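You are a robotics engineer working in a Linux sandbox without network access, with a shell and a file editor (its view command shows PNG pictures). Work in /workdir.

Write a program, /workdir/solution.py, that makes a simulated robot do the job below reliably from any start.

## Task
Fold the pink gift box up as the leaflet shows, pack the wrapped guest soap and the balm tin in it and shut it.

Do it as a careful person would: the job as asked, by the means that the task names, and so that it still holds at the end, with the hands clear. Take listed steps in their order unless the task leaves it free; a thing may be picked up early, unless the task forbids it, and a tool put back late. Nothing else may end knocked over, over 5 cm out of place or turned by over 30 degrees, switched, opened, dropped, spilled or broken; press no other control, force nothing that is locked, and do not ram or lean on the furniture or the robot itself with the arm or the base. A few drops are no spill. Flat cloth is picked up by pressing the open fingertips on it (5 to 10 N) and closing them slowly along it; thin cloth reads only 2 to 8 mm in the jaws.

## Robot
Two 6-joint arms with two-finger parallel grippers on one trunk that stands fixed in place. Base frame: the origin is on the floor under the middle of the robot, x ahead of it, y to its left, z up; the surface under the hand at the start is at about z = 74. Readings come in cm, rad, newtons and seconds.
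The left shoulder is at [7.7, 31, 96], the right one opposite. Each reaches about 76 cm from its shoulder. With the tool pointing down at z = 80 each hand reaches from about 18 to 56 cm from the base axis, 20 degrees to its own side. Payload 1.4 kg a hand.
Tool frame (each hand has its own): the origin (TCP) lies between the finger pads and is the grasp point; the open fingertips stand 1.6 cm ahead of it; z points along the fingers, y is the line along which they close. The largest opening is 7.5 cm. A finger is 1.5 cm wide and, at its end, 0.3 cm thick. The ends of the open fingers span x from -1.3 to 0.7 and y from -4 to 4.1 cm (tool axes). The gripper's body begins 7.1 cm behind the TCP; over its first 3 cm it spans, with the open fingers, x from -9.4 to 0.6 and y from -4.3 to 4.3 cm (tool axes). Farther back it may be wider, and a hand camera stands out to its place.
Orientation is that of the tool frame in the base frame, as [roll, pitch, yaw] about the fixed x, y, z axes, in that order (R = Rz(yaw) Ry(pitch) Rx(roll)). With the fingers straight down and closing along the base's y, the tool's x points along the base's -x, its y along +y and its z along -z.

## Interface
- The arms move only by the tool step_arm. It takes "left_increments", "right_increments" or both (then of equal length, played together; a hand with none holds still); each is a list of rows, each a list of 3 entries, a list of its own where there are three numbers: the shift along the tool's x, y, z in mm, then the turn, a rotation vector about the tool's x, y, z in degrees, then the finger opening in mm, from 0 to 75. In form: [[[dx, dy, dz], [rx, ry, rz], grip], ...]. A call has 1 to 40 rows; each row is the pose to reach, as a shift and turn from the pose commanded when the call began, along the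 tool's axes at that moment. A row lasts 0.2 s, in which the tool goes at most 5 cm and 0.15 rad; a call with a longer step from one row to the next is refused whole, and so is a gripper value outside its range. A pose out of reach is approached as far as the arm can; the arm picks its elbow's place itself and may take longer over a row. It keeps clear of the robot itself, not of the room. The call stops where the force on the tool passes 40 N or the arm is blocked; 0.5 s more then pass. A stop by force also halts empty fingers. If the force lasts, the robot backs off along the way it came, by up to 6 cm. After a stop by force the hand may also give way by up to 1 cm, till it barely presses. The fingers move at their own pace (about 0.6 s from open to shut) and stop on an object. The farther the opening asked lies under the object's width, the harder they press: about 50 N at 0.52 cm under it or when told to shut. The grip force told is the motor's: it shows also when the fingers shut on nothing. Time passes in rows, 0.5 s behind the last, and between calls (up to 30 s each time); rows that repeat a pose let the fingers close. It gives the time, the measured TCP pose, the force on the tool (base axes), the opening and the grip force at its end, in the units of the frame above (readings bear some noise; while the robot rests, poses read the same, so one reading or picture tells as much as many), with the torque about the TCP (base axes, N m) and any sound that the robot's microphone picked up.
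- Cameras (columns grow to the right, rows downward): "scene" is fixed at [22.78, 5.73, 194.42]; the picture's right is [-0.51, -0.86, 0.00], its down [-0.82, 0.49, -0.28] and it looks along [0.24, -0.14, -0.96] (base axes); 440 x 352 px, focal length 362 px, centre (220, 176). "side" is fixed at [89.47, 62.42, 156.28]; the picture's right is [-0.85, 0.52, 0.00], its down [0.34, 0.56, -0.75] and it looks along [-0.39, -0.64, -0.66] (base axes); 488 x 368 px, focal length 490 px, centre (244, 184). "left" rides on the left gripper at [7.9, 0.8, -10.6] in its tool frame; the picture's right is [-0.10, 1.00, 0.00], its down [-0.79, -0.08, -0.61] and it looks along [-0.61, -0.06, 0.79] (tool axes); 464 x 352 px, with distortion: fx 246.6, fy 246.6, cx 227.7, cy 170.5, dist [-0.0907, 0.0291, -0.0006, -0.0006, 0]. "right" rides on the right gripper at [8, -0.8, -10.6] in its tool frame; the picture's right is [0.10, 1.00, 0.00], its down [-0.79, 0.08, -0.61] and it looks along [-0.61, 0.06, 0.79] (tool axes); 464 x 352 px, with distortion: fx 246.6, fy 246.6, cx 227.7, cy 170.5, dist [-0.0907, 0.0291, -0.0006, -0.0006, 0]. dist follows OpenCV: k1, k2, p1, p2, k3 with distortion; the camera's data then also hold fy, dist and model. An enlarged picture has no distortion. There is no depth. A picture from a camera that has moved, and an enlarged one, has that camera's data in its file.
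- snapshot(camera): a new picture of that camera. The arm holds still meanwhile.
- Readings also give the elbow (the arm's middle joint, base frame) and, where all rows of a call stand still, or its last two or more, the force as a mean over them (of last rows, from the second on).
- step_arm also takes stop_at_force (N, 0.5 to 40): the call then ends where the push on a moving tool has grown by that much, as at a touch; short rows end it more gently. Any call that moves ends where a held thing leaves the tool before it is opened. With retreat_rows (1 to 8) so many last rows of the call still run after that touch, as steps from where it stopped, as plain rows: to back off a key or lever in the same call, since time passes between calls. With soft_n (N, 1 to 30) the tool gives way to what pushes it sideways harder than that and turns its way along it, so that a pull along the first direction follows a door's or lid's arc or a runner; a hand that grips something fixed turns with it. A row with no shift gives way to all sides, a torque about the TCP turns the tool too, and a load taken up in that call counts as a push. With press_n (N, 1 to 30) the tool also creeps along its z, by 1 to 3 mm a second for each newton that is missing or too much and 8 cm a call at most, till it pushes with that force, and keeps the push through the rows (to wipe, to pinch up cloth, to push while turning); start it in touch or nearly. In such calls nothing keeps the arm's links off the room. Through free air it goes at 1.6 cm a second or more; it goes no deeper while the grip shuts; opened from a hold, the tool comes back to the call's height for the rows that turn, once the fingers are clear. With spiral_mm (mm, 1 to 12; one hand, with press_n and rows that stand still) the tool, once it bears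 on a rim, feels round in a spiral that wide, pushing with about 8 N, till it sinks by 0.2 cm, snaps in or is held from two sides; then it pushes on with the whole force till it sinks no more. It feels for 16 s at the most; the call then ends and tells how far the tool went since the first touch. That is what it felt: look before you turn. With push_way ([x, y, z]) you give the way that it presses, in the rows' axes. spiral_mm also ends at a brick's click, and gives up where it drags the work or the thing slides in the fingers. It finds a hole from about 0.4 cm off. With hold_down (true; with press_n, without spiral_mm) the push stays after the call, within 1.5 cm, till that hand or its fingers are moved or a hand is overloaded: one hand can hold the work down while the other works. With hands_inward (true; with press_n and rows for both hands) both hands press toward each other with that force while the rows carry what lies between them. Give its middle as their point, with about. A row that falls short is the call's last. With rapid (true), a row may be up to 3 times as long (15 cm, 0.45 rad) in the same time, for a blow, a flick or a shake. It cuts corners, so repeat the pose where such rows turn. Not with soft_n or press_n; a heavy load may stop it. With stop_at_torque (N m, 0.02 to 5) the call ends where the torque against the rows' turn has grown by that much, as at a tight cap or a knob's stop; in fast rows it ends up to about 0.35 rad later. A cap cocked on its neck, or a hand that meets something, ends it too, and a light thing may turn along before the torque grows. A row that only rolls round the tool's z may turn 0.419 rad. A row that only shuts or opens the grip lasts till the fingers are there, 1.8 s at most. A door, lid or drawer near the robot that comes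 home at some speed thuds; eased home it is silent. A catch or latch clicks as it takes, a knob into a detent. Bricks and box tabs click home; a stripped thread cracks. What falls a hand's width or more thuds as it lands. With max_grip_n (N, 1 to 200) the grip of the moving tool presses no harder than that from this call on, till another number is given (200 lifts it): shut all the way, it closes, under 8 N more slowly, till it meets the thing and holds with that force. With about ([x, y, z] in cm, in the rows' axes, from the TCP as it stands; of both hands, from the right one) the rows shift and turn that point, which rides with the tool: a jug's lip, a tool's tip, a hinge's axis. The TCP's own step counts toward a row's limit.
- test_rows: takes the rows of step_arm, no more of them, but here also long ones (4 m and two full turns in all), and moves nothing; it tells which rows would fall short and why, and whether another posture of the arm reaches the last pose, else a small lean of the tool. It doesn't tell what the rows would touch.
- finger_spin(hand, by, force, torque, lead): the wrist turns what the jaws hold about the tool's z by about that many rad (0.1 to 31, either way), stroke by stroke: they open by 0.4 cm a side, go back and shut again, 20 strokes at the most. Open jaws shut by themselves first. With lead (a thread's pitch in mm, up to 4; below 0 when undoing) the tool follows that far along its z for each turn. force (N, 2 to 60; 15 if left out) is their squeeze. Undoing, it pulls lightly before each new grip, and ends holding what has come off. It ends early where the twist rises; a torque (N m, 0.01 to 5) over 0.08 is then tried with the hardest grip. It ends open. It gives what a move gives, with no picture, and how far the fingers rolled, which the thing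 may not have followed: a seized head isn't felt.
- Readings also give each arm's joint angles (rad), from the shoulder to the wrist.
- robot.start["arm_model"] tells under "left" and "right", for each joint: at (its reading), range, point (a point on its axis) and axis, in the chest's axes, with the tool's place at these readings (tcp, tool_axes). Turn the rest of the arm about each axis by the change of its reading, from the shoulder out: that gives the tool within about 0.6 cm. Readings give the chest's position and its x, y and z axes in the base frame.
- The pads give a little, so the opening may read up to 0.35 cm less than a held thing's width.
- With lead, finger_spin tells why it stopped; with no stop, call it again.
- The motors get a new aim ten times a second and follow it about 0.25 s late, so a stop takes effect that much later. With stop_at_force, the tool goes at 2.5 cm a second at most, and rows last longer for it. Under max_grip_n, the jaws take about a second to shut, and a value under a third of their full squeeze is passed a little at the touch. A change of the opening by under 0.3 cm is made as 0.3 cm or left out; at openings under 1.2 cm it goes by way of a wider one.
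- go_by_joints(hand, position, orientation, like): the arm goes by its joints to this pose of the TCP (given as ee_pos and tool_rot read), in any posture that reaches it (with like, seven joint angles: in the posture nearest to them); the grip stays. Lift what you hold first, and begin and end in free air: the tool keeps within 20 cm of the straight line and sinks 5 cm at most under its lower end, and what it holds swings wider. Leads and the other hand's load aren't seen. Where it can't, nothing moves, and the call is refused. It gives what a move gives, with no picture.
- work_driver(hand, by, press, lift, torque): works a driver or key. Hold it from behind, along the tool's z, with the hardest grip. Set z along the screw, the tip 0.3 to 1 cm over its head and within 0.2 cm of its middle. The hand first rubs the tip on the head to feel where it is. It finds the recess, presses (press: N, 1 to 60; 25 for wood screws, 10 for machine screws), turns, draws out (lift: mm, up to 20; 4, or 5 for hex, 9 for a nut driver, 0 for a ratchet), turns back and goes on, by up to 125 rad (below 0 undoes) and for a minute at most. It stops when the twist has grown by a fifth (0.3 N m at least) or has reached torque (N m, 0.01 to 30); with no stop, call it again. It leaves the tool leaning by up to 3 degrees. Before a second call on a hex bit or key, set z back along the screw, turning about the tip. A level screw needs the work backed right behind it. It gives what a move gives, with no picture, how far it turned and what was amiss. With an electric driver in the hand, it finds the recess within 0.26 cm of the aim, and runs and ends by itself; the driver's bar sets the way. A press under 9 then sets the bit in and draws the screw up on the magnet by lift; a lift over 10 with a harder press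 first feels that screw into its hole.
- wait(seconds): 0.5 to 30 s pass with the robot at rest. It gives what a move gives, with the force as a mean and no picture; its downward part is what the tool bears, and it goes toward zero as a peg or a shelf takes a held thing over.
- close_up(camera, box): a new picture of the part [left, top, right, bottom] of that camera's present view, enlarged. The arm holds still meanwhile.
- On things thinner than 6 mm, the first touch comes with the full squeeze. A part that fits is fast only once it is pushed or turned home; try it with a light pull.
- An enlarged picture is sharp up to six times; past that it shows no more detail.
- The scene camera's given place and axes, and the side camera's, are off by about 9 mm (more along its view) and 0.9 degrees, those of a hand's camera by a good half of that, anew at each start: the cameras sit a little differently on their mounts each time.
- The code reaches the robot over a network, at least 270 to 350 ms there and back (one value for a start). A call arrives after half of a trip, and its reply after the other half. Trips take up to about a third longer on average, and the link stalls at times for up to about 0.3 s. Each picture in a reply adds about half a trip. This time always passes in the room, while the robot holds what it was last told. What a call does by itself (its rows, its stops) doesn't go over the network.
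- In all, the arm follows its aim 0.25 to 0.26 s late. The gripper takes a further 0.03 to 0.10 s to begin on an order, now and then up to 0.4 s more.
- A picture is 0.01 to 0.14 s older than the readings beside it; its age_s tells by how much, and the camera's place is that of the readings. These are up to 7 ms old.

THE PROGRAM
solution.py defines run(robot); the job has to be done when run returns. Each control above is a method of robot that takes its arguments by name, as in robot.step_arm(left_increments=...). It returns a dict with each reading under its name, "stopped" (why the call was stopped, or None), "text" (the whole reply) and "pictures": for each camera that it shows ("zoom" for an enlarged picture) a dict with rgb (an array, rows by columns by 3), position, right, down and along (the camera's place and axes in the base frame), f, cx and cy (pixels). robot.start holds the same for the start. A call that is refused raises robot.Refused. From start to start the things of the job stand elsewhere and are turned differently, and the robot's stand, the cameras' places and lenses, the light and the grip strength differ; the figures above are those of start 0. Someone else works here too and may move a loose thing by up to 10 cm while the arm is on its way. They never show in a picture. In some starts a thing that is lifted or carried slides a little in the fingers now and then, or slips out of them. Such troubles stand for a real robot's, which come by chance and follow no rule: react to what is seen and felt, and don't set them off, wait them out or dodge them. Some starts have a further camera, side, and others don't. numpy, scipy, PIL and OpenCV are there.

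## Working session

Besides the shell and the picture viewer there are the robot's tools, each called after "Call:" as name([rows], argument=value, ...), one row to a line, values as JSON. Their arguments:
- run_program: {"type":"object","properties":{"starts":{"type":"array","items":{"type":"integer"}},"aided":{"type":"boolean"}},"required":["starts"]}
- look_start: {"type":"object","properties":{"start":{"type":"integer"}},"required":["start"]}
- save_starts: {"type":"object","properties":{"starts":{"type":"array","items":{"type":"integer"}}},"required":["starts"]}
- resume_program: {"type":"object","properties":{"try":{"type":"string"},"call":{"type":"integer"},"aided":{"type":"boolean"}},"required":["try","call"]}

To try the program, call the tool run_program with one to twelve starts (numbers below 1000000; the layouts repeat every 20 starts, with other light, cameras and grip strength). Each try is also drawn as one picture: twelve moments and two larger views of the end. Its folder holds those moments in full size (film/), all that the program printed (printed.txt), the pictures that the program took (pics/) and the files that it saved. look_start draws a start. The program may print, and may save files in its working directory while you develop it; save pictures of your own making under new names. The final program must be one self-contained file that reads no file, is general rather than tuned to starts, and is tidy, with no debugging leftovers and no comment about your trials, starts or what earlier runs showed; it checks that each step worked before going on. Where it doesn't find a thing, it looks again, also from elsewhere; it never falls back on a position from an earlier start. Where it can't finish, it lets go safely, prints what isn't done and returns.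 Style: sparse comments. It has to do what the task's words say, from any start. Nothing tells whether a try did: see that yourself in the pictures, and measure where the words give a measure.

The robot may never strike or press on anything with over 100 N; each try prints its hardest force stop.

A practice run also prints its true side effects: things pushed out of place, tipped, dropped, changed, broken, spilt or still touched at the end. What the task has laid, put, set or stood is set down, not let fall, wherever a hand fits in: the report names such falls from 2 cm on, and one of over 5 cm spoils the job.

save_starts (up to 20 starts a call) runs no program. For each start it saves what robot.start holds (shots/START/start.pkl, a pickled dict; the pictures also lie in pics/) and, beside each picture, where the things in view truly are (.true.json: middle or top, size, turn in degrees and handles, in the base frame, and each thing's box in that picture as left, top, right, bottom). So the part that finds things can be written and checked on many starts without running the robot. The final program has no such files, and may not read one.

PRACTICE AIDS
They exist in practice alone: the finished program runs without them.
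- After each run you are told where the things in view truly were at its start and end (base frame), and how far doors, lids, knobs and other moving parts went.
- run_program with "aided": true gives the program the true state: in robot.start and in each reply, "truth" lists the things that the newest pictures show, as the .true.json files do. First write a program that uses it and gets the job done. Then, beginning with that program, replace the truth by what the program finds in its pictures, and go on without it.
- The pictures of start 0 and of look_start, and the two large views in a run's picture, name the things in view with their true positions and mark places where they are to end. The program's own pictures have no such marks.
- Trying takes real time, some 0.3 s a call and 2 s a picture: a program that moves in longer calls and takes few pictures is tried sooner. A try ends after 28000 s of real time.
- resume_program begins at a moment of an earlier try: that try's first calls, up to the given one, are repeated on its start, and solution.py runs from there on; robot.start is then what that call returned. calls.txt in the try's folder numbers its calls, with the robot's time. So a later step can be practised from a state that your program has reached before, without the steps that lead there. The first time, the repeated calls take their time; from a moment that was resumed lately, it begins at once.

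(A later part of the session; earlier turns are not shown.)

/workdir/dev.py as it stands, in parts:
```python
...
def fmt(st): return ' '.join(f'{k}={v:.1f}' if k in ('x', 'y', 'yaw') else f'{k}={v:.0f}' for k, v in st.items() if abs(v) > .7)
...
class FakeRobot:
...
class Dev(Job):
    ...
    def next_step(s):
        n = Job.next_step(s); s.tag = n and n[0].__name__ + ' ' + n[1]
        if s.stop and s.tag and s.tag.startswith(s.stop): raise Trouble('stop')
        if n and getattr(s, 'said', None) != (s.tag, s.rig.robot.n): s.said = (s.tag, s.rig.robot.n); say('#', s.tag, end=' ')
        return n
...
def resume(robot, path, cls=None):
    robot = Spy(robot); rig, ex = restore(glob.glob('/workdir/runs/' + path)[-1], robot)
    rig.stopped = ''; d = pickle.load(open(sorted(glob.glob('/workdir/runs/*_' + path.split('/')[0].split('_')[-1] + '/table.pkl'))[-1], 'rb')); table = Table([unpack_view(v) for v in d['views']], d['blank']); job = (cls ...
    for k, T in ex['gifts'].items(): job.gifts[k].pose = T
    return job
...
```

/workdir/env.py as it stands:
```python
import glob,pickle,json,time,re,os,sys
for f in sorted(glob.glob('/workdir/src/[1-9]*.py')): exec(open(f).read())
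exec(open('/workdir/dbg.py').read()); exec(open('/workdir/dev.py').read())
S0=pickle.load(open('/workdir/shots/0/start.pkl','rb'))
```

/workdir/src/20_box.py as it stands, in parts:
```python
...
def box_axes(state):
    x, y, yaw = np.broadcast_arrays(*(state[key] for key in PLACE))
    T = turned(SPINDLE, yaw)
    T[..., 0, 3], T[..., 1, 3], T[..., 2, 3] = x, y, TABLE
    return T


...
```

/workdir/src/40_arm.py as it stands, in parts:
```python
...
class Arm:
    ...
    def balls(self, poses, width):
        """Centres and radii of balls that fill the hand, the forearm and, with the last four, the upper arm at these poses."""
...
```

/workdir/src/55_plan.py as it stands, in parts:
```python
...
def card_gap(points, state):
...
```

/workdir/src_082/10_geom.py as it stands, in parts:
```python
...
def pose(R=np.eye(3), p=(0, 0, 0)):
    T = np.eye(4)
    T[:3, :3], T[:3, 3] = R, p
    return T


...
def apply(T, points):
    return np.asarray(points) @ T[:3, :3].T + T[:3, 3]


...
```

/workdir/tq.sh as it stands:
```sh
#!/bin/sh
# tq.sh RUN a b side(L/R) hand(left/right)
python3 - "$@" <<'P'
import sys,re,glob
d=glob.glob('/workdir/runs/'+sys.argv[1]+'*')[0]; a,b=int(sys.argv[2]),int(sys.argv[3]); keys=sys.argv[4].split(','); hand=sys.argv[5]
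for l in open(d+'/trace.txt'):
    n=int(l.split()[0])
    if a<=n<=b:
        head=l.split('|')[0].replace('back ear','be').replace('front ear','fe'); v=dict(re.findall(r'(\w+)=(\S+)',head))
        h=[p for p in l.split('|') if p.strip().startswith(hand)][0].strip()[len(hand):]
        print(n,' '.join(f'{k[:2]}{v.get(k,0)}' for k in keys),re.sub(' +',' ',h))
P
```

```bash
cd /workdir && cat > t46.py <<'EOF'
# replay planning from a checkpoint: prints the least card room along each played path
exec(open('/workdir/env.py').read())
os.makedirs('/tmp/mock',exist_ok=True); os.chdir('/tmp/mock')
job=resume(FakeRobot(S0),sys.argv[1]); N=int(sys.argv[2]); every=int(sys.argv[3]) if len(sys.argv)>3 else 3
class P(Exception): pass
n=[0]
def play(rows,**k):
    n[0]+=1
    for arm,r in rows.items():
        out=[]
        for s in r:
            c,rad=arm.balls(s.pose[None],s.grip); g=card_gap(c,job.state)[0]-rad; i=np.argmin(g); out.append((g[i],i,s,apply(inv(box_axes(job.state)),c[0,i])))
        print(n[0],arm.name,len(r),' '.join('%.1f'%o[0] for o in out[-30:]))
        g,i,s,p=min(out,key=lambda o:o[0]); print('   least ball',i,p.round(1),'tip',apply(inv(box_axes(job.state)),r[-1].pose[:3,3]).round(1),'z',(box_axes(job.state)[:3,:3].T@r[-1].pose[:3,2]).round(2))
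        arm.step=r[-1]; arm.now=(lambda T:lambda:T)(r[-1].pose)
    if n[0]>=N: raise P
    return True
job.rig.play=play; job.confirm=lambda:None
st,name=job.next_step(); print(fmt(job.state))
try: st(name)
except P: pass
EOF
python t46.py 082_start1/ck_0432.pkl 5; ./tq.sh 082_start1 433 442 'back,beR,yaw,x,y' right | cut -c1-140
```

```text
front=74 back=72 lid=4 tuck=1 front earL=87 back earL=92 topL=1 front earR=86 back earR=-17 x=38.9 y=-21.0
1 left 17 23.9 22.6 20.9 19.3 17.7 16.0 14.9 13.5 12.2 10.8 9.8 8.5 7.2 5.9 4.9 4.9 4.9
   least ball 2 [-2.5  7.4 11.7] tip [-2.1  7.2 11.7] z [ 0.2  -0.35 -0.91]
2 left 7 3.6 2.5 2.0 1.7 1.5 1.7 1.7
   least ball 23 [-0.8  7.   7.6] tip [0.  5.  2.8] z [ 0.2  -0.35 -0.91]
3 right 44 19.2 21.4 22.9 22.9 22.8 22.8 22.6 22.4 22.1 21.8 21.4 21.1 20.8 20.5 20.3 20.0 19.0 16.0 13.2 10.5 9.5 9.2 6.2 4.0 2.3 0.9 -0.7 -1.3 -1.3 -1.3
   least ball 52 [  8.3 -12.6   9. ] tip [ 9.1 -3.   4.1] z [ 0.    0.74 -0.67]
4 right 7 -0.9 -0.5 -0.4 -0.4 -0.5 -0.1 -0.1
   least ball 53 [  9.9 -12.8  10.6] tip [  9.1 -11.6   1.9] z [ 0.    0.74 -0.67]
5 left 12 1.4 1.0 0.4 -0.2 -0.2 -0.2 -0.2 -0.2 -0.2 -0.2 -0.2 -0.2
   least ball 3 [-0.1  5.5  0.3] tip [0.  5.  0.3] z [ 0.2  -0.35 -0.91]
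433 ba72 be-17 ya0 x38.4 y-21.2  w7.49 g0 [ 29.3 -33.8 103.8]
434 ba72 be-17 ya0 x38.4 y-21.2  w7.49 g0 [ 29.3 -33.8 103.8]
435 ba72 be-17 ya0 x38.4 y-21.2  w7.49 g0 [ 29.3 -33.8 103.8]
436 ba72 be-17 ya0 x38.4 y-21.2  w0.00 g42 [ 48.8 -31.6 80.2]
437 ba76 be-17 ya-0.9 x37.8 y-19.9  w0.00 g42 [ 47.5 -25.1 79.6]
438 ba76 be-17 ya-1.1 x37.8 y-19.9  w0.00 g42 [ 47.7 -33.6 77.6]
439 ba76 be-17 ya-1.1 x37.8 y-19.9  w0.00 g0 [0]
440 ba76 be-17 ya-1.1 x37.8 y-19.9  w0.00 g0 [0]
441 ba76 be-17 ya-1.1 x37.8 y-19.9  w0.00 g0 [0]
442 ba76 be-17 ya-1.1 x37.8 y-19.9  w1.19 g0 [ 47.7 -33.7 77.6]
```

```bash
cd /workdir && ./lg.py '082:[35]' '_side' 330 full | grep -v "^room.*0 0 0 0 0 0.*oL=4[45]"; ./tq.sh 082_start3 668 690 'front,back,outerR,topR,innerR,beR,yaw,x,y' left | cut -c1-140
```

```text
== 082_start3
raise_side outerL room [2.6 3.3 2 0.6] [2.6 1.9 1.3 1.7] 0 0 0 0 0 2 2 1 1 1 1 1 1 1 2 3 7 17 37 58 79 95 74 46 46  => oL=46 [n553]
roll_side innerL room [0.4 1.1 2 0.3] [1.3 3.4 1.1 1.1] 46/1/1 46/1/1 46/1/1 45/1/1 45/1/1 45/1/1 45/1/1 45/1/1 67/0/-1 79/-13/-14 90/37/12 90/74/9 90/95/11 90/98/19 90/99/34 90/99/50 90/98/62 [583]>> stopped in row 2 (left hand): the held thing left the tool 90/70/109  => front=88 back=86 feL=90 oL=90 tL=79 iL=100 x=38.6 [n599]
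lock_side topL [605]>> heard: click, click  => back=88 [n614]
raise_side outerR room [1 2.2 2 0.5] [0.5 1.3 0.4 0.7] 0 0 0 0 1 2 2 1 1 1 1 1 1 1 2 4 6 20 40 60 79 90 73 45 45  => oR=45 tR=6 [n657]
roll_side innerR room [1.1 1.2 2 0.8] [1.1 3.2 1.2 0.5] 36/4/-1 47/4/-1 65/4/-1 74/1/-3 73/9/4 73/24/15 68/22/38 65/17/54 60/26/55 56/31/55 51/35/55  => front=91 lid=-18 tuck=-1 wR=-1 oR=58 tR=18 iR=17 x=39.7 y=-43.8 yaw=10.9 [n702]
roll_side innerR carry [38 -21 0]  => oR=28 tR=16 iR=14 x=38.0 y=-21.0 yaw=0.1 [n720]
room [1.5 1.6 2 0.8] [1 3.1 0.9 2.6] 29/16/14 58/20/19 90/22/22 90/40/42 90/58/46 90/75/47 90/90/48 89/98/50 90/99/62 90/82/86 [741]>> heard: click, click  => front=89 feR=90 oR=90 tR=82 iR=98 [n751]
lock_side topR  => tR=89 iR=90 [n764]
== 082_start5
raise_side outerL room [1.8 3.8 1.3 0.6] [2.4 1.6 1.4 1.2] 0 0 0 0 0 2 2 1 1 1 0 0 0 1 2 3 5 13 37 59 80 94 75 46 46  => oL=46 [n503]
roll_side innerL room [0.4 1.2 2 -0.2] [1.4 3.4 1.4 1.1] 46/1/1 46/1/1 46/1/1 46/1/1 46/1/1 46/1/1 46/1/1 46/1/1 68/-0/-1 79/-12/-14 81/-1/-1 91/0/0 91/10/3 91/22/3 91/27/4 91/30/5 91/29/4 91/28/4  => front=86 back=80 wL=3 oL=49 tL=16 y=-26.3 yaw=11.0 [n549]
roll_side innerL carry [38 -21 0]  => y=-21.6 yaw=-1.0 [n566]
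room [1 1 2 0.8] [0.9 3.5 0.9 0.9] 49/16/1 49/16/1 49/16/1 49/16/1 49/16/1 49/16/1 49/16/1 50/16/1 72/-3/-8 90/16/7 90/47/11 90/70/13 90/68/32 90/62/61 90/59/80 90/54/97 90/51/105 90/51/113  => beL=88 wL=8 oL=55 tL=36 iL=72 yaw=-2.5 [n610]
roll_side innerL room [0.9 1.2 2 0.8] [1 3.4 0.9 1] 51/36/72 51/36/72 50/36/72 50/36/73 50/36/73 50/36/72 50/36/72 52/38/76 84/33/72 90/42/83 87/48/96 88/51/103 89/55/109 90/57/116  => back=88 lid=7 [n651]
roll_side innerL => 
668 fr89 ba88 ou47 to4 in-1 be88 ya0.9 x38.3 y-17.8  w0.24 g56 [ 32.9 -11.2 79.3]
669 fr89 ba88 ou65 to4 in-1 be88 ya0.9 x38.3 y-17.8  w0.24 g56 [ 32.9 -11.2 79.3]
670 fr89 ba88 ou74 to1 in-3 be88 ya0.9 x38.3 y-17.8  w0.24 g56 [ 32.9 -11.2 79.3]
671 fr89 ba88 ou73 to9 in4 be88 ya1.0 x38.3 y-17.8  w0.24 g56 [ 32.9 -11.2 79.3]
672 fr90 ba88 ou73 to24 in15 be88 ya1.2 x38.3 y-17.8  w0.24 g56 [ 32.9 -11.2 79.3]
673 fr90 ba88 ou68 to22 in38 be88 ya1.2 x38.3 y-17.8  w0.24 g56 [ 32.9 -11.2 79.3]
674 fr91 ba88 ou65 to17 in54 be88 ya0.9 x38.3 y-17.8  w0.24 g56 [ 32.9 -11.2 79.3]
675 fr91 ba88 ou60 to26 in55 be88 ya0.9 x38.3 y-17.8  w0.24 g57 [ 32.8 -11.2 79.3]
676 fr91 ba88 ou56 to31 in55 be88 ya1.2 x38.3 y-17.8  w0.24 g56 [ 32.8 -11.2 79.3]
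677 fr91 ba88 ou51 to35 in55 be88 ya1.2 x38.3 y-17.8  w0.24 g56 [ 32.8 -11.2 79.3]
678 fr91 ba88 ou51 to35 in54 be88 ya1.2 x38.3 y-17.7  w0.24 g56 [ 32.8 -11.2 79.3]
679 fr91 ba88 ou50 to37 in54 be88 ya1.2 x38.3 y-17.7  w0.24 g57 [ 32.8 -11.2 79.3]
680 fr90 ba88 ou48 to41 in54 be88 ya1.1 x38.3 y-17.7  w0.24 g56 [ 32.9 -11.2 79.3]
681 fr90 ba88 ou48 to40 in54 be88 ya1.1 x38.3 y-17.7  w0.24 g56 [ 32.9 -11.2 79.3]
682 fr90 ba88 ou48 to40 in54 be88 ya1.1 x38.3 y-17.7  w0.24 g56 [ 32.8 -11.2 79.3]
683 fr90 ba88 ou48 to41 in54 be88 ya1.1 x38.3 y-17.7  w0.24 g56 [ 32.8 -11.2 79.3]
684 fr90 ba88 ou48 to40 in54 be88 ya1.1 x38.3 y-17.7  w0.24 g56 [ 32.8 -11.2 79.3]
685 fr90 ba88 ou48 to40 in54 be88 ya1.1 x38.3 y-17.7  w0.24 g56 [ 32.8 -11.2 79.3]
686 fr90 ba88 ou47 to41 in54 be88 ya1.1 x38.3 y-17.7  w0.24 g56 [ 32.8 -11.2 79.3]
687 fr90 ba88 ou48 to40 in54 be88 ya1.2 x38.3 y-17.7  w0.24 g56 [ 32.8 -11.2 79.3]
688 fr90 ba88 ou48 to41 in54 be88 ya1.2 x38.3 y-17.7  w0.24 g56 [ 32.8 -11.2 79.3]
689 fr90 ba88 ou48 to41 in54 be88 ya1.2 x38.3 y-17.7  w0.24 g56 [ 32.8 -11.2 79.3]
690 fr90 ba88 ou48 to40 in55 be88 ya1.2 x38.3 y-17.7  w0.24 g56 [ 32.8 -11.2 79.3]
```

```bash
cd /workdir && for s in 1 3 5 13 17; do python - $s <<'EOF'
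import re,sys
out=[];last=None
for l in open(f'runs/082_start{sys.argv[1]}/trace.txt'):
    v=dict(re.findall(r'(\w+)=(\S+)',l.split('|')[0].replace('back ear','be').replace('front ear','fe')))
    if float(v.get('topL',0))>30: break
    k=(int(v.get('back',0)),int(v.get('lid',0)))
    if last is None or k[1]!=last[1] or abs(k[0]-last[0])>25 : out.append('%s:%d/%d'%(l.split()[0],*k)); last=k
print(sys.argv[1],' '.join(out))
EOF
done; ./tq.sh 082_start5 513 530 'front,back,lid,wingL,outerL,topL,innerL,beL,yaw' left | cut -c1-140
```

```text
1 1:0/0 123:0/1 124:0/0 131:0/1 133:3/5 134:18/14 135:35/17 136:57/15 137:78/14 138:99/13 139:73/8 140:44/4 160:78/4 162:104/4 165:138/4 174:112/4 193:82/4 551:92/8 552:92/6 553:90/5
3 1:0/0 125:0/1 127:0/0 134:0/1 135:2/2 136:5/6 137:18/14 138:36/16 139:57/15 140:78/14 141:100/13 142:73/7 143:44/4 161:61/3 163:90/3 165:117/3 166:128/4 178:90/4 352:80/3 566:92/6 568:90/4
5 1:0/0 114:0/1 115:2/2 116:5/6 117:18/14 118:34/18 120:76/17 121:98/15 122:72/10 123:44/6 145:77/6 147:103/6 150:138/6 160:97/6 449:66/6 516:92/9 517:92/7
13 1:0/0 144:1/1 145:5/6 146:18/14 148:58/12 149:80/11 150:102/9 151:76/4 152:46/1 169:45/0 172:78/0 175:116/0 178:137/-2 179:136/0 186:106/0 209:80/0
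17 1:0/0 144:1/1 145:6/6 146:19/14 147:37/13 148:58/12 149:79/11 150:100/10 151:74/4 152:44/1 174:44/0 176:75/0 179:114/0 186:141/0 191:108/0 210:79/0
513 fr90 ba71 li6 wi0 ou46 to1 in1 be91 ya-3.7  w0.00 g40 [ 49.6 -10.6 86.3]
514 fr90 ba78 li6 wi0 ou46 to1 in1 be91 ya-3.8  w0.00 g40 [ 47.6 -10.5 87.5]
515 fr90 ba89 li6 wi1 ou46 to1 in1 be91 ya-3.6  w0.00 g40 [ 45.2 -10.4 87.2]
516 fr92 ba92 li9 wi4 ou46 to1 in1 be91 ya-3.5  w0.00 g40 [ 43.3 -10.1 87.2]
517 fr90 ba92 li7 wi2 ou46 to1 in1 be91 ya-3.6  w0.00 g40 [ 44.1 -10.6 87.7]
518 fr90 ba91 li7 wi2 ou46 to1 in1 be91 ya-3.6  w0.00 g40 [ 45.2 -10.7 87.8]
519 fr90 ba91 li7 wi2 ou46 to1 in1 be91 ya-3.6  w0.00 g40 [ 46.6 -10.5 87.6]
520 fr90 ba91 li7 wi2 ou46 to1 in1 be91 ya-3.6  w1.10 g0 [38.8 4.3 88.3]
521 fr90 ba91 li7 wi2 ou46 to1 in1 be91 ya-3.6  w1.10 g0 [38.4 -1.9 81.2]
522 fr90 ba91 li7 wi2 ou46 to1 in1 be91 ya-3.6  w1.10 g0 [38.5 -2. 81. ]
523 fr90 ba91 li7 wi2 ou46 to1 in1 be91 ya-3.6  w1.10 g0 [38.3 -3.2 81.6]
524 fr90 ba91 li7 wi2 ou68 to0 in-1 be91 ya-3.8  w3.78 g0 [38.1 -5.9 82.8]
525 fr90 ba90 li7 wi3 ou79 to-12 in-14 be91 ya-6.5  w6.46 g0 [38.2 -7.7 80.3]
526 fr92 ba80 li7 wi4 ou81 to-1 in-1 be91 ya-5.6  w5.40 g0 [37.5 -9.2 79. ]
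527 fr90 ba80 li7 wi3 ou91 to0 in0 be94 ya-5.5  w5.89 g0 [37.2 -9.6 79.2]
528 fr90 ba80 li7 wi3 ou91 to10 in3 be94 ya-5.5  w5.53 g0 [37.1 -9.8 79.2]
529 fr90 ba80 li7 wi3 ou91 to22 in3 be94 ya-5.5  w4.97 g0 [37.2 -9.7 80.1]
530 fr90 ba80 li7 wi3 ou91 to27 in4 be94 ya-5.5  w3.91 g0 [ 37.3 -10. 80.4]
```

```bash
cd /workdir && python t46.py 082_start3/ck_0657.pkl 4 | tail -4; ./tq.sh 082_start3 659 677 'outerR,topR,innerR' right | cut -c1-140;  ./tq.sh 082_start3 830 846 'front,lid,wingL,x,y,yaw' right | awk 'NR%2' | cut -c1-140
```

```text
3 right 25 14.6 13.9 13.4 12.7 12.2 10.9 9.9 9.6 10.4 11.8 13.2 13.9 14.6 15.1 15.0 14.0 12.0 10.9 7.6 5.3 1.9 -0.1 1.5 1.5 1.5
   least ball 1 [  2.9 -17.9  10.7] tip [  2.7 -17.9   6.5] z [ 0.28  0.85 -0.45]
4 right 7 1.5 1.5 1.5 1.5 1.5 1.5 1.5
   least ball 3 [ -4.3 -17.6   7.1] tip [ -0.8 -17.9   6.5] z [ 0.28  0.85 -0.45]
659 ou45 to6 in1  w7.52 g0 [ 28.1 -33.9 102. ]
660 ou45 to6 in1  w7.52 g0 [ 28.1 -33.9 102. ]
661 ou32 to4 in0  w0.96 g0 [ 40.4 -37.2 81. ]
662 ou31 to4 in-1  w0.96 g0 [ 36.8 -37.5 80.8]
663 ou31 to4 in-1  w0.00 g0 [0]
664 ou31 to4 in-1  w0.00 g0 [0]
665 ou31 to4 in-1  w0.00 g0 [0]
666 ou31 to4 in-1  w0.96 g0 [ 36.8 -37.5 80.8]
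667 ou36 to4 in-1  w0.96 g0 [ 36.6 -36.1 81.5]
668 ou47 to4 in-1  w3.72 g0 [ 36.6 -32.8 82.7]
669 ou65 to4 in-1  w6.48 g0 [ 36.7 -28.7 82.5]
670 ou74 to1 in-3  w5.52 g1 [ 36.7 -27.4 81.1]
671 ou73 to9 in4  w5.80 g0 [ 36.6 -26.6 80.7]
672 ou73 to24 in15  w5.84 g0 [ 36.9 -26. 80.4]
673 ou68 to22 in38  w5.00 g9 [ 37. -26.5 79.7]
674 ou65 to17 in54  w4.76 g55 [ 37. -27. 79.4]
675 ou60 to26 in55  w4.76 g54 [ 37. -27.6 79. ]
676 ou56 to31 in55  w4.76 g54 [ 37. -28. 78.7]
677 ou51 to35 in55  w4.72 g54 [ 37. -28.6 78.4]
830 fr90 li-18 wi1 x35.8 y-6.4 ya0  w0.00 g0 [0]
832 fr90 li-18 wi1 x35.7 y-6.4 ya0  w0.24 g56 [ 30.2 -12.2 79.4]
834 fr91 li-18 wi20 x35.7 y-6.4 ya0  w0.24 g56 [ 30.2 -12.2 79.4]
836 fr91 li4 wi21 x35.7 y-6.4 ya0  w0.24 g56 [ 30.2 -12.2 79.4]
838 fr91 li5 wi26 x35.7 y-6.5 ya0  w0.24 g55 [ 30.2 -12.2 79.5]
840 fr91 li5 wi29 x35.7 y-6.5 ya0  w0.24 g56 [ 30.2 -12.2 79.5]
842 fr91 li5 wi32 x35.6 y-6.4 ya1.1  w0.24 g56 [ 30.1 -12.1 79.5]
844 fr91 li6 wi33 x35.4 y-6.2 ya2.5  w0.24 g56 [ 30.1 -12.1 79.4]
846 fr91 li3 wi20 x34.5 y-6.8 ya8.4  w1.96 g0 [ 30.4 -11.9 83. ]
```

```bash
cd /workdir; wc src/*.py dev.py mock.py
```

```text
    90    214   1590 src/10_geom.py
   114    749   4918 src/20_box.py
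   268   1766  13523 src/30_vision.py
   193   1462  11478 src/35_track.py
   193   1477  10749 src/40_arm.py
   247   1357  11909 src/50_rig.py
   183   1305   9630 src/55_plan.py
   348   2988  19293 src/60_moves.py
   305   1799  15801 src/70_job.py
   313   1657  15241 src/80_steps.py
    23     90    772 src/90_run.py
   153   1390  11286 dev.py
    21     81   1212 mock.py
  2451  16335 127402 total
```

```bash
cd /workdir; cat src/70_job.py src/90_run.py
```

```text
# ---------------------------------------------------------------- handling the box


def paced(poses, grips):
    """Steps at an even pace along a row of poses."""
    time = np.cumsum([0] + [row_count(A, B, 3.5, 7) + 1e-6 for A, B in zip(poses, poses[1:])])
    marks = np.interp(np.linspace(0, time[-1], int(time[-1]) + 2)[1:], time, np.arange(len(time))) - 1e-9
    return [Step(blend(poses[int(m)], poses[int(m) + 1], m % 1), grips[int(m) + 1]) for m in marks]


class Task:
    """A hand's ways, and where, how hard and during how many of them the other hand holds the box down."""

    def __init__(self, worker, ways, spots=None, held=None, force=17.0):
        self.worker, self.ways, self.spots, self.held, self.force = worker, ways, spots, held, force


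class Bench:
    """Knows the state of the box, moves it about and works on it with both hands."""

    def __init__(self, rig, blank, table):
        self.rig, self.table, self.holds = rig, table, {}
        self.state = self.seen = {**dict.fromkeys(NAMES[1:], 0.0), **blank}
        self.left, self.right = rig.arms
        self.left.table = self.right.table = table

    def hand(self, k):
        return self.left if k > 0 else self.right

    def expect(self, **changes):
        self.state = {**self.state, **changes}

    def at(self, place):
        return {**self.state, **dict(zip(PLACE, place))}

    def in_the_way(self, arm):
        other = self.rig.other(arm)
        return swept(other, [other.step])

    def go(self, arm, goal):
        """Takes a hand through the air to a step."""
        for margin in 0.5, 1.5, 2.5:
            grip, others = min(arm.step.grip, goal.grip), self.in_the_way(arm) + (0, 0, 0, margin)
            leave, across, arrive = route(arm, arm.step, goal, grip, self.state, others)
            rows = paced(leave + across + arrive[:1], [arm.step.grip] * len(leave) + [grip] * (len(across) - 1) + [goal.grip] * 2)
            if self.rig.play({arm: rows + rows[-1:] * 2}, free=True) and self.settle(arm, arrive[1:], goal):
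                return
        raise Trouble('the %s arm could not get where it was sent' % arm.name)

    def settle(self, arm, poses, goal):
        for _ in range(3):
            if not poses and norm((arm.now() - goal.pose)[:3, 3]) < 0.3:
                break
            if not self.rig.move({arm: [Step(T, goal.grip) for T in poses or [goal.pose]]}, free=True):
                return False
            poses = []
        return True

    def rest(self, *arms):
        for arm in arms:
            goal = self.rig.rest_pose(arm)
            if norm(goal.pose - arm.step.pose) > 1:
                self.go(arm, goal)

    def gather(self, goals):
        """Takes the hands to their steps, one after the other."""
        first, second = goals
        if robot_room(first, goals[first].pose[None], goals[first].grip, self.in_the_way(first))[2] < 0.6:
            self.rest(second)
        for arm in first, second:
            self.go(arm, goals[arm])

    def overhead(self, margin):
        points = np.concatenate(panel_corners(self.state) + panel_corners(self.seen))
        centre = (points.min(0) + points.max(0)) / 2
        return self.rig.look_down(centre, margin + 1.8 * norm(points - centre, axis=1).max())

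    def track(self, views, free):
        """The state that the views show, and whether it explains them."""
        tracker = Tracker(views, self.seen, self.state, free)
        state = tracker.run()
        return state, tracker.misfit(state) < 0.07

    def loose(self):
        """The panels that may have moved since they were last seen."""
        return NAMES[1:]

    def observe(self):
        """Looks at the box from above and from both sides."""
        for margin in 25, 70, 40, 70:
            free = [name for name in self.loose() if abs(self.state[name] - self.seen[name]) > 8]
            glimpse, clear = self.track([self.overhead(margin)], free)
            if clear or margin > 25:
                place = {key: glimpse[key] for key in PLACE}
                self.state, self.seen = {**self.state, **place}, {**self.seen, **place}
            points = np.concatenate(panel_corners(self.state) + panel_corners(self.seen))
            for arm in sorted(self.rig.arms, key=lambda arm: -arm.step.pose[2, 3]):
                self.watch(arm, points, -60 * arm.side)
            state, clear = self.track([self.overhead(10), *map(self.rig.look, self.rig.arms)], self.loose())
            if clear and (abs(place_of(state) - place_of(self.state)) < (6, 6, 25)).all():
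                self.state = self.seen = state
                return
        raise Trouble('the box was not seen clearly')

    def watch(self, arm, points, heading, slope=42):
        self.go(arm, watch_step(arm, points, self.state, self.in_the_way(arm), self.rig.scene_pose[:3, 3], heading, slope))

    def has_moved(self):
        """Whether the box is seen from above to have left its place, which is then brought up to date."""
        state, _ = self.track([self.overhead(20)], [])
        if (abs(place_of(state) - place_of(self.state)) < (0.6, 0.6, 2.5)).all():
            return False
        self.state = self.seen = state
        return True

    def confirm(self):
        if self.has_moved():
            raise Trouble('the box has moved')

    def footing(self, places):
        """The room that the box leaves at each place to other things, to the robot and to the table's edge."""
        points = place_points(panel_frames(self.at((0, 0, 0))), RIM_PANEL, np.c_[RIM_UV, 0 * RIM_PANEL])[::5] - TABLE * UP
        axes = np.array([box_axes(self.at(place)) for place in places])
        points, floor = spread(axes, points), spread(axes, OUTLINES[0])
        return np.min([self.table.gap(points, 1.0).min(1) / 3, (points[..., 0].min(1) - 9) / 3,
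                       block_gap(points, BEAM).min(1) / 2, (1 - self.table.outside(0, floor).max(1)) / 3], 0)

    def between(self, place):
        now = place_of(self.state)
        return [self.at(p) for p in np.linspace(now, place, 3 + int(abs(place[2] - now[2]) / 15))]

    def drag(self, place):
        """Slides the blank toward a place with a fingertip of each hand."""
        now = place_of(self.state)
        legs = np.ceil(abs(place[2] - now[2]) / 52)
        if legs > 1:
            stops = cuboid(range(28, 46, 2), range(-30, -5, 3), (now[2] + (place[2] - now[2]) / legs,))
            room = [self.footing(np.r_[np.linspace(now, stop, 5)[1:], np.linspace(stop, place, 5)[1:]]) for stop in stops]
            place = stops[np.argmin(strain(np.transpose(room)) + 0.01 * np.sum((stops[:, :2] - (38, -21)) ** 2, 1))]
        states = self.between(place)
        spots = np.array([(0, 19), (0, -19), (0, 12), (0, -12), (0, 0), (-9, 11), (-9, -11), (-9, 0),
                          (9, 11), (9, -11), (9, 0), (18, 4), (18, -4), (26, 0)])
        spots = spots[spots[:, 0] <= (0 if self.state['back'] > 5 else 30)]
        spots = spots[spots[:, 0] >= (0 if self.state['front'] > 5 else -30)]
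        tracks = np.array([apply(box_axes(state), np.c_[spots, np.zeros(len(spots))]) for state in states])
        overhang = np.maximum(0, 2 + self.table.outside(0, tracks).max(0))
        awkward = [np.maximum(0, norm(tracks - arm.shoulder, axis=-1).max(0) - 60) + np.maximum(0, 27 - tracks[..., 0].min(0))
                   + 3 * overhang for arm in self.rig.arms]
        apart = tracks[:, :, None] - tracks[:, None]
        score = (2 * np.minimum(norm(apart[0], axis=-1), 26) + np.minimum(apart[..., 1].min(0), 16)
                 - 3 * (awkward[0][:, None] + awkward[1]))
        best = (-np.inf, None)
        for pair in np.argsort(-score, axis=None)[:6]:
            paths, others, least = {}, None, np.inf
            for arm, i in zip(self.rig.arms, np.unravel_index(pair, score.shape)):
                paths[arm], room = choose(arm, drag_ways(states, spots[i]), others)
                others, least = swept(arm, paths[arm][::2]), min(least, room.min())
            best = max(best, (least, paths), key=lambda option: option[0])
            if least > 0.7:
                break
        self.gather({arm: path[0] for arm, path in best[1].items()})
        self.confirm()
        self.state = states[-1]
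        self.must(best[1], pace=1.0)

    def carry(self, place):
        """Slides the box toward a place by its front wall, as far as one grip will do."""
        states = self.between(place)
        states[1:] = [{**state, 'front': 90} for state in states[1:]]
        poses = np.array([np.concatenate([wall_grips(state, v) for v in (-4, 0, 4)]) for state in states])
        options = []
        for arm in self.rig.arms:
            room = np.array([rooms(arm, p, 2.5, [state]) for p, state in zip(poses, states)])
            room = np.minimum.accumulate(np.minimum(room, rooms(arm, off_wall(states[0]) @ poses[0], 2.5, states[:1])))
            worth = np.arange(len(states))[:, None] / len(states) - 3 * strain(room.transpose(1, 0, 2))
            n, i = np.unravel_index(np.argmax(worth[1:]), worth[1:].shape)
            options.append((worth[n + 1, i], arm, poses[:n + 2, i]))
        _, arm, poses = max(options, key=lambda option: option[0])
        self.rest(self.rig.other(arm))
        self.go(arm, Step(off_wall(self.state) @ poses[0], 2.5))
        self.confirm()
        self.must({arm: [Step(poses[0], 2.5)]}, pace=1.0)
        self.must({arm: [Step(poses[0], 0)]}, hold=4)
        self.state = states[len(poses) - 1]
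        self.must({arm: [Step(T) for T in poses]}, pace=1.2, turn=4, hold=2)
        self.must({arm: [*[Step(poses[-1], 2.5)] * 4, Step(off_wall(self.state) @ poses[-1])]})

    def plan(self, task):
        """The worker's steps, the holder's step and the room that they leave."""
        steps, room = choose(task.worker, task.ways)
        if task.spots is None:
            return steps, None, room
        states = sorted((way.states[0] for way in task.ways[:task.held]), key=lambda state: sum(state.values()))
        states = list({tuple(round(state[name] / 25) for name in NAMES[1:]): state for state in states}.values())
        hold = (hold_way if np.ndim(task.spots) == 2 else pinch_way)(states, task.spots, task.force)
        (hold,), hold_room = choose(self.rig.other(task.worker), [hold], swept(task.worker, steps[:task.held]))
        return steps, hold, np.r_[room, hold_room]

    def ease(self, tasks, place):
        """The least room that the tasks have with the box at a place."""
        return min((self.plan(task)[2] + (0, 0, 0.25, 0.5)).min() for task in tasks(self.at(place)))

    def station(self, tasks, usual):
        """A place near the usual one at which the tasks have room, and that room."""
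        offsets = cuboid(range(-8, 9, 2), range(-12, 13, 3), (-24, -12, 0, 12, 24))
        places = usual + offsets
        cost = 0.12 * np.sum((offsets / (4, 6, 14)) ** 2, 1) + strain(self.footing(places)[None])
        keep = np.argsort(cost)[:150]
        places, cost = places[keep], cost[keep]
        moves = np.array([box_axes(self.at(place)) for place in places]) @ inv(box_axes(self.at(places[0])))
        for task in tasks(self.at(places[0])):
            steps = self.plan(task)[0][::3]
            room = robot_room(task.worker, (moves[:, None] @ [step.pose for step in steps]).reshape(-1, 4, 4), 4.0, None)
            cost += 0.3 * strain(room.reshape(3, len(places), -1).min(2))
        best = (-np.inf, None)
        for _ in range(7):
            place = places[np.argmin(cost)]
            room = min(self.ease(tasks, place), self.footing([place])[0])
            best = max(best, (room - 0.02 * norm((place - usual) / (4, 6, 14)), place), key=lambda option: option[0])
            if room > 0.55:
                break
            cost += np.exp(-np.sum(((places - place) / (3, 4, 14)) ** 2, 1)) * (1 + 100 * (places == place).all(1))
        return best

    def bring(self, tasks, usual):
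        """Moves the box till the tasks have room."""
        goal = None
        for _ in range(7):
            now = place_of(self.state)
            room = self.ease(tasks, now) if abs(now[2] - usual[2]) < 30 else -9
            if room > 0.35 and (abs(now - usual) < (9, 13, 12)).all():
                return
            if goal is None:
                best, goal = self.station(tasks, np.array(usual, float))
            if room > best - 0.15 or room > 0.35 and abs(now[2] - goal[2]) < 9 or (abs(now - goal) < (0.8, 1, 3)).all():
                return
            (self.carry if self.state['front'] > 50 else self.drag)(goal)
            self.observe()
        raise Trouble('the box could not be moved into reach')

    def must(self, paths, **options):
        """Moves the hands; card that slips out from between the fingers is no reason to stop."""
        for _ in range(3):
            if self.rig.move(paths, **options):
                return
            if 'left the tool' not in self.rig.stopped or 'max_grip_n' in options:
                break
            paths = {arm: path[-1:] for arm, path in paths.items()}
        raise Trouble('a move was cut short')

    def begin(self, task):
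        """Plans a task, brings both hands to it and holds the box down; returns the worker's steps."""
        holder = self.rig.other(task.worker)
        steps, hold, _ = self.plan(task)
        if np.ndim(task.spots) == 2:
            path = [Step(shift(z=2.5) @ hold.pose, 0), Step(hold.pose), hold]
            self.leave = path[1::-1]
        else:
            T = on_panel(self.state, 'front', 0, 0) @ inv(on_panel({**self.state, 'front': 89.3}, 'front', 0, 0)) @ hold.pose
            hold.grip = 0
            path = [Step(off_wall(self.state) @ T, 2.5), Step(T), *[Step(T, 0)] * 4, Step(hold.pose), hold]
            self.leave = [Step(hold.pose), *[Step(hold.pose, 2)] * 3, Step(shift(z=3.6) @ hold.pose)]
        self.gather({holder: path[0], task.worker: steps[0]})
        self.confirm()
        self.holds = {holder: hold}
        self.must({holder: path[1:]}, pace=0.8)
        return steps[1:]

    def follow(self, worker, steps, pace=0.8, feel=False):
        """Plays the worker's steps; with feel, its push grows where the hand lags and shrinks where it leads."""
        scale = 1.0
        for step in steps:
            step = Step(step.pose, step.grip, scale * step.force, scale * step.torque)
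            level = step.force * (1, 1, 0)
            brace = -level * max(0, 1 - 4 / (norm(level) + 1e-6))
            paths = {holder: [hold.push(brace, hold.pose[:3, 3])] for holder, hold in self.holds.items()}
            self.must({worker: [step], **paths}, pace=pace, hold=0)
            if feel and norm(step.force) > 1:
                way = step.force / norm(step.force)
                lead = (worker.told(step.pose, step.force, step.torque) - worker.told(step.pose, 0 * UP, 0 * UP))[:3, 3]
                lag = (step.pose - worker.now())[:3, 3] @ way
                scale = np.clip(scale + 0.5 * lag / max(lead @ way, 1.5), 0.6, 1.4)

    def let_go(self):
        for holder in self.holds:
            self.must({holder: self.leave})
        self.holds = {}

    def work(self, task, feel=False, **result):
        steps = self.begin(task)
        self.expect(**result)
        self.follow(task.worker, steps, feel=feel)
        self.let_go()

    def back_off(self):
        """Takes both hands clear after a motion was cut short."""
        self.holds = {}
        for arm in self.rig.arms:
            arm.forget_aim()
        self.rig.move({arm: [Step(arm.step.pose, max(arm.step.grip, min(arm.width + 1.2, 7.5)))] for arm in self.rig.arms}, hold=3)
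        for arm in self.rig.arms:
            self.rig.move({arm: [Step(T) for T in way_out(arm, arm.now(), arm.step.grip, self.state, self.in_the_way(arm))]}, hold=3)
            arm.forget_aim()


def survey(rig):
    """Calibrates the robot and maps the table; returns the blank's place and the map."""
    first = rig.look_down()
    for _ in range(4):
        rig.rest()
        blank = Calibration(rig).run()
        if blank:
            first.T = rig.scene_pose
            return blank, Table([first, rig.look_down()], blank)
        first = rig.look_down()
    raise Trouble('the flat box was not found')


def run(robot):
    rig, job = Rig(robot), None
    try:
        job = Job(rig, *survey(rig))
        job.run()
        print('The box is folded, packed and shut.')
    except (Trouble, robot.Refused) as trouble:
        print('Not done: %s.' % trouble, 'Still to do: %s.' % (job.remaining() if job else 'everything'))
    if job:
        job.withdraw()
```

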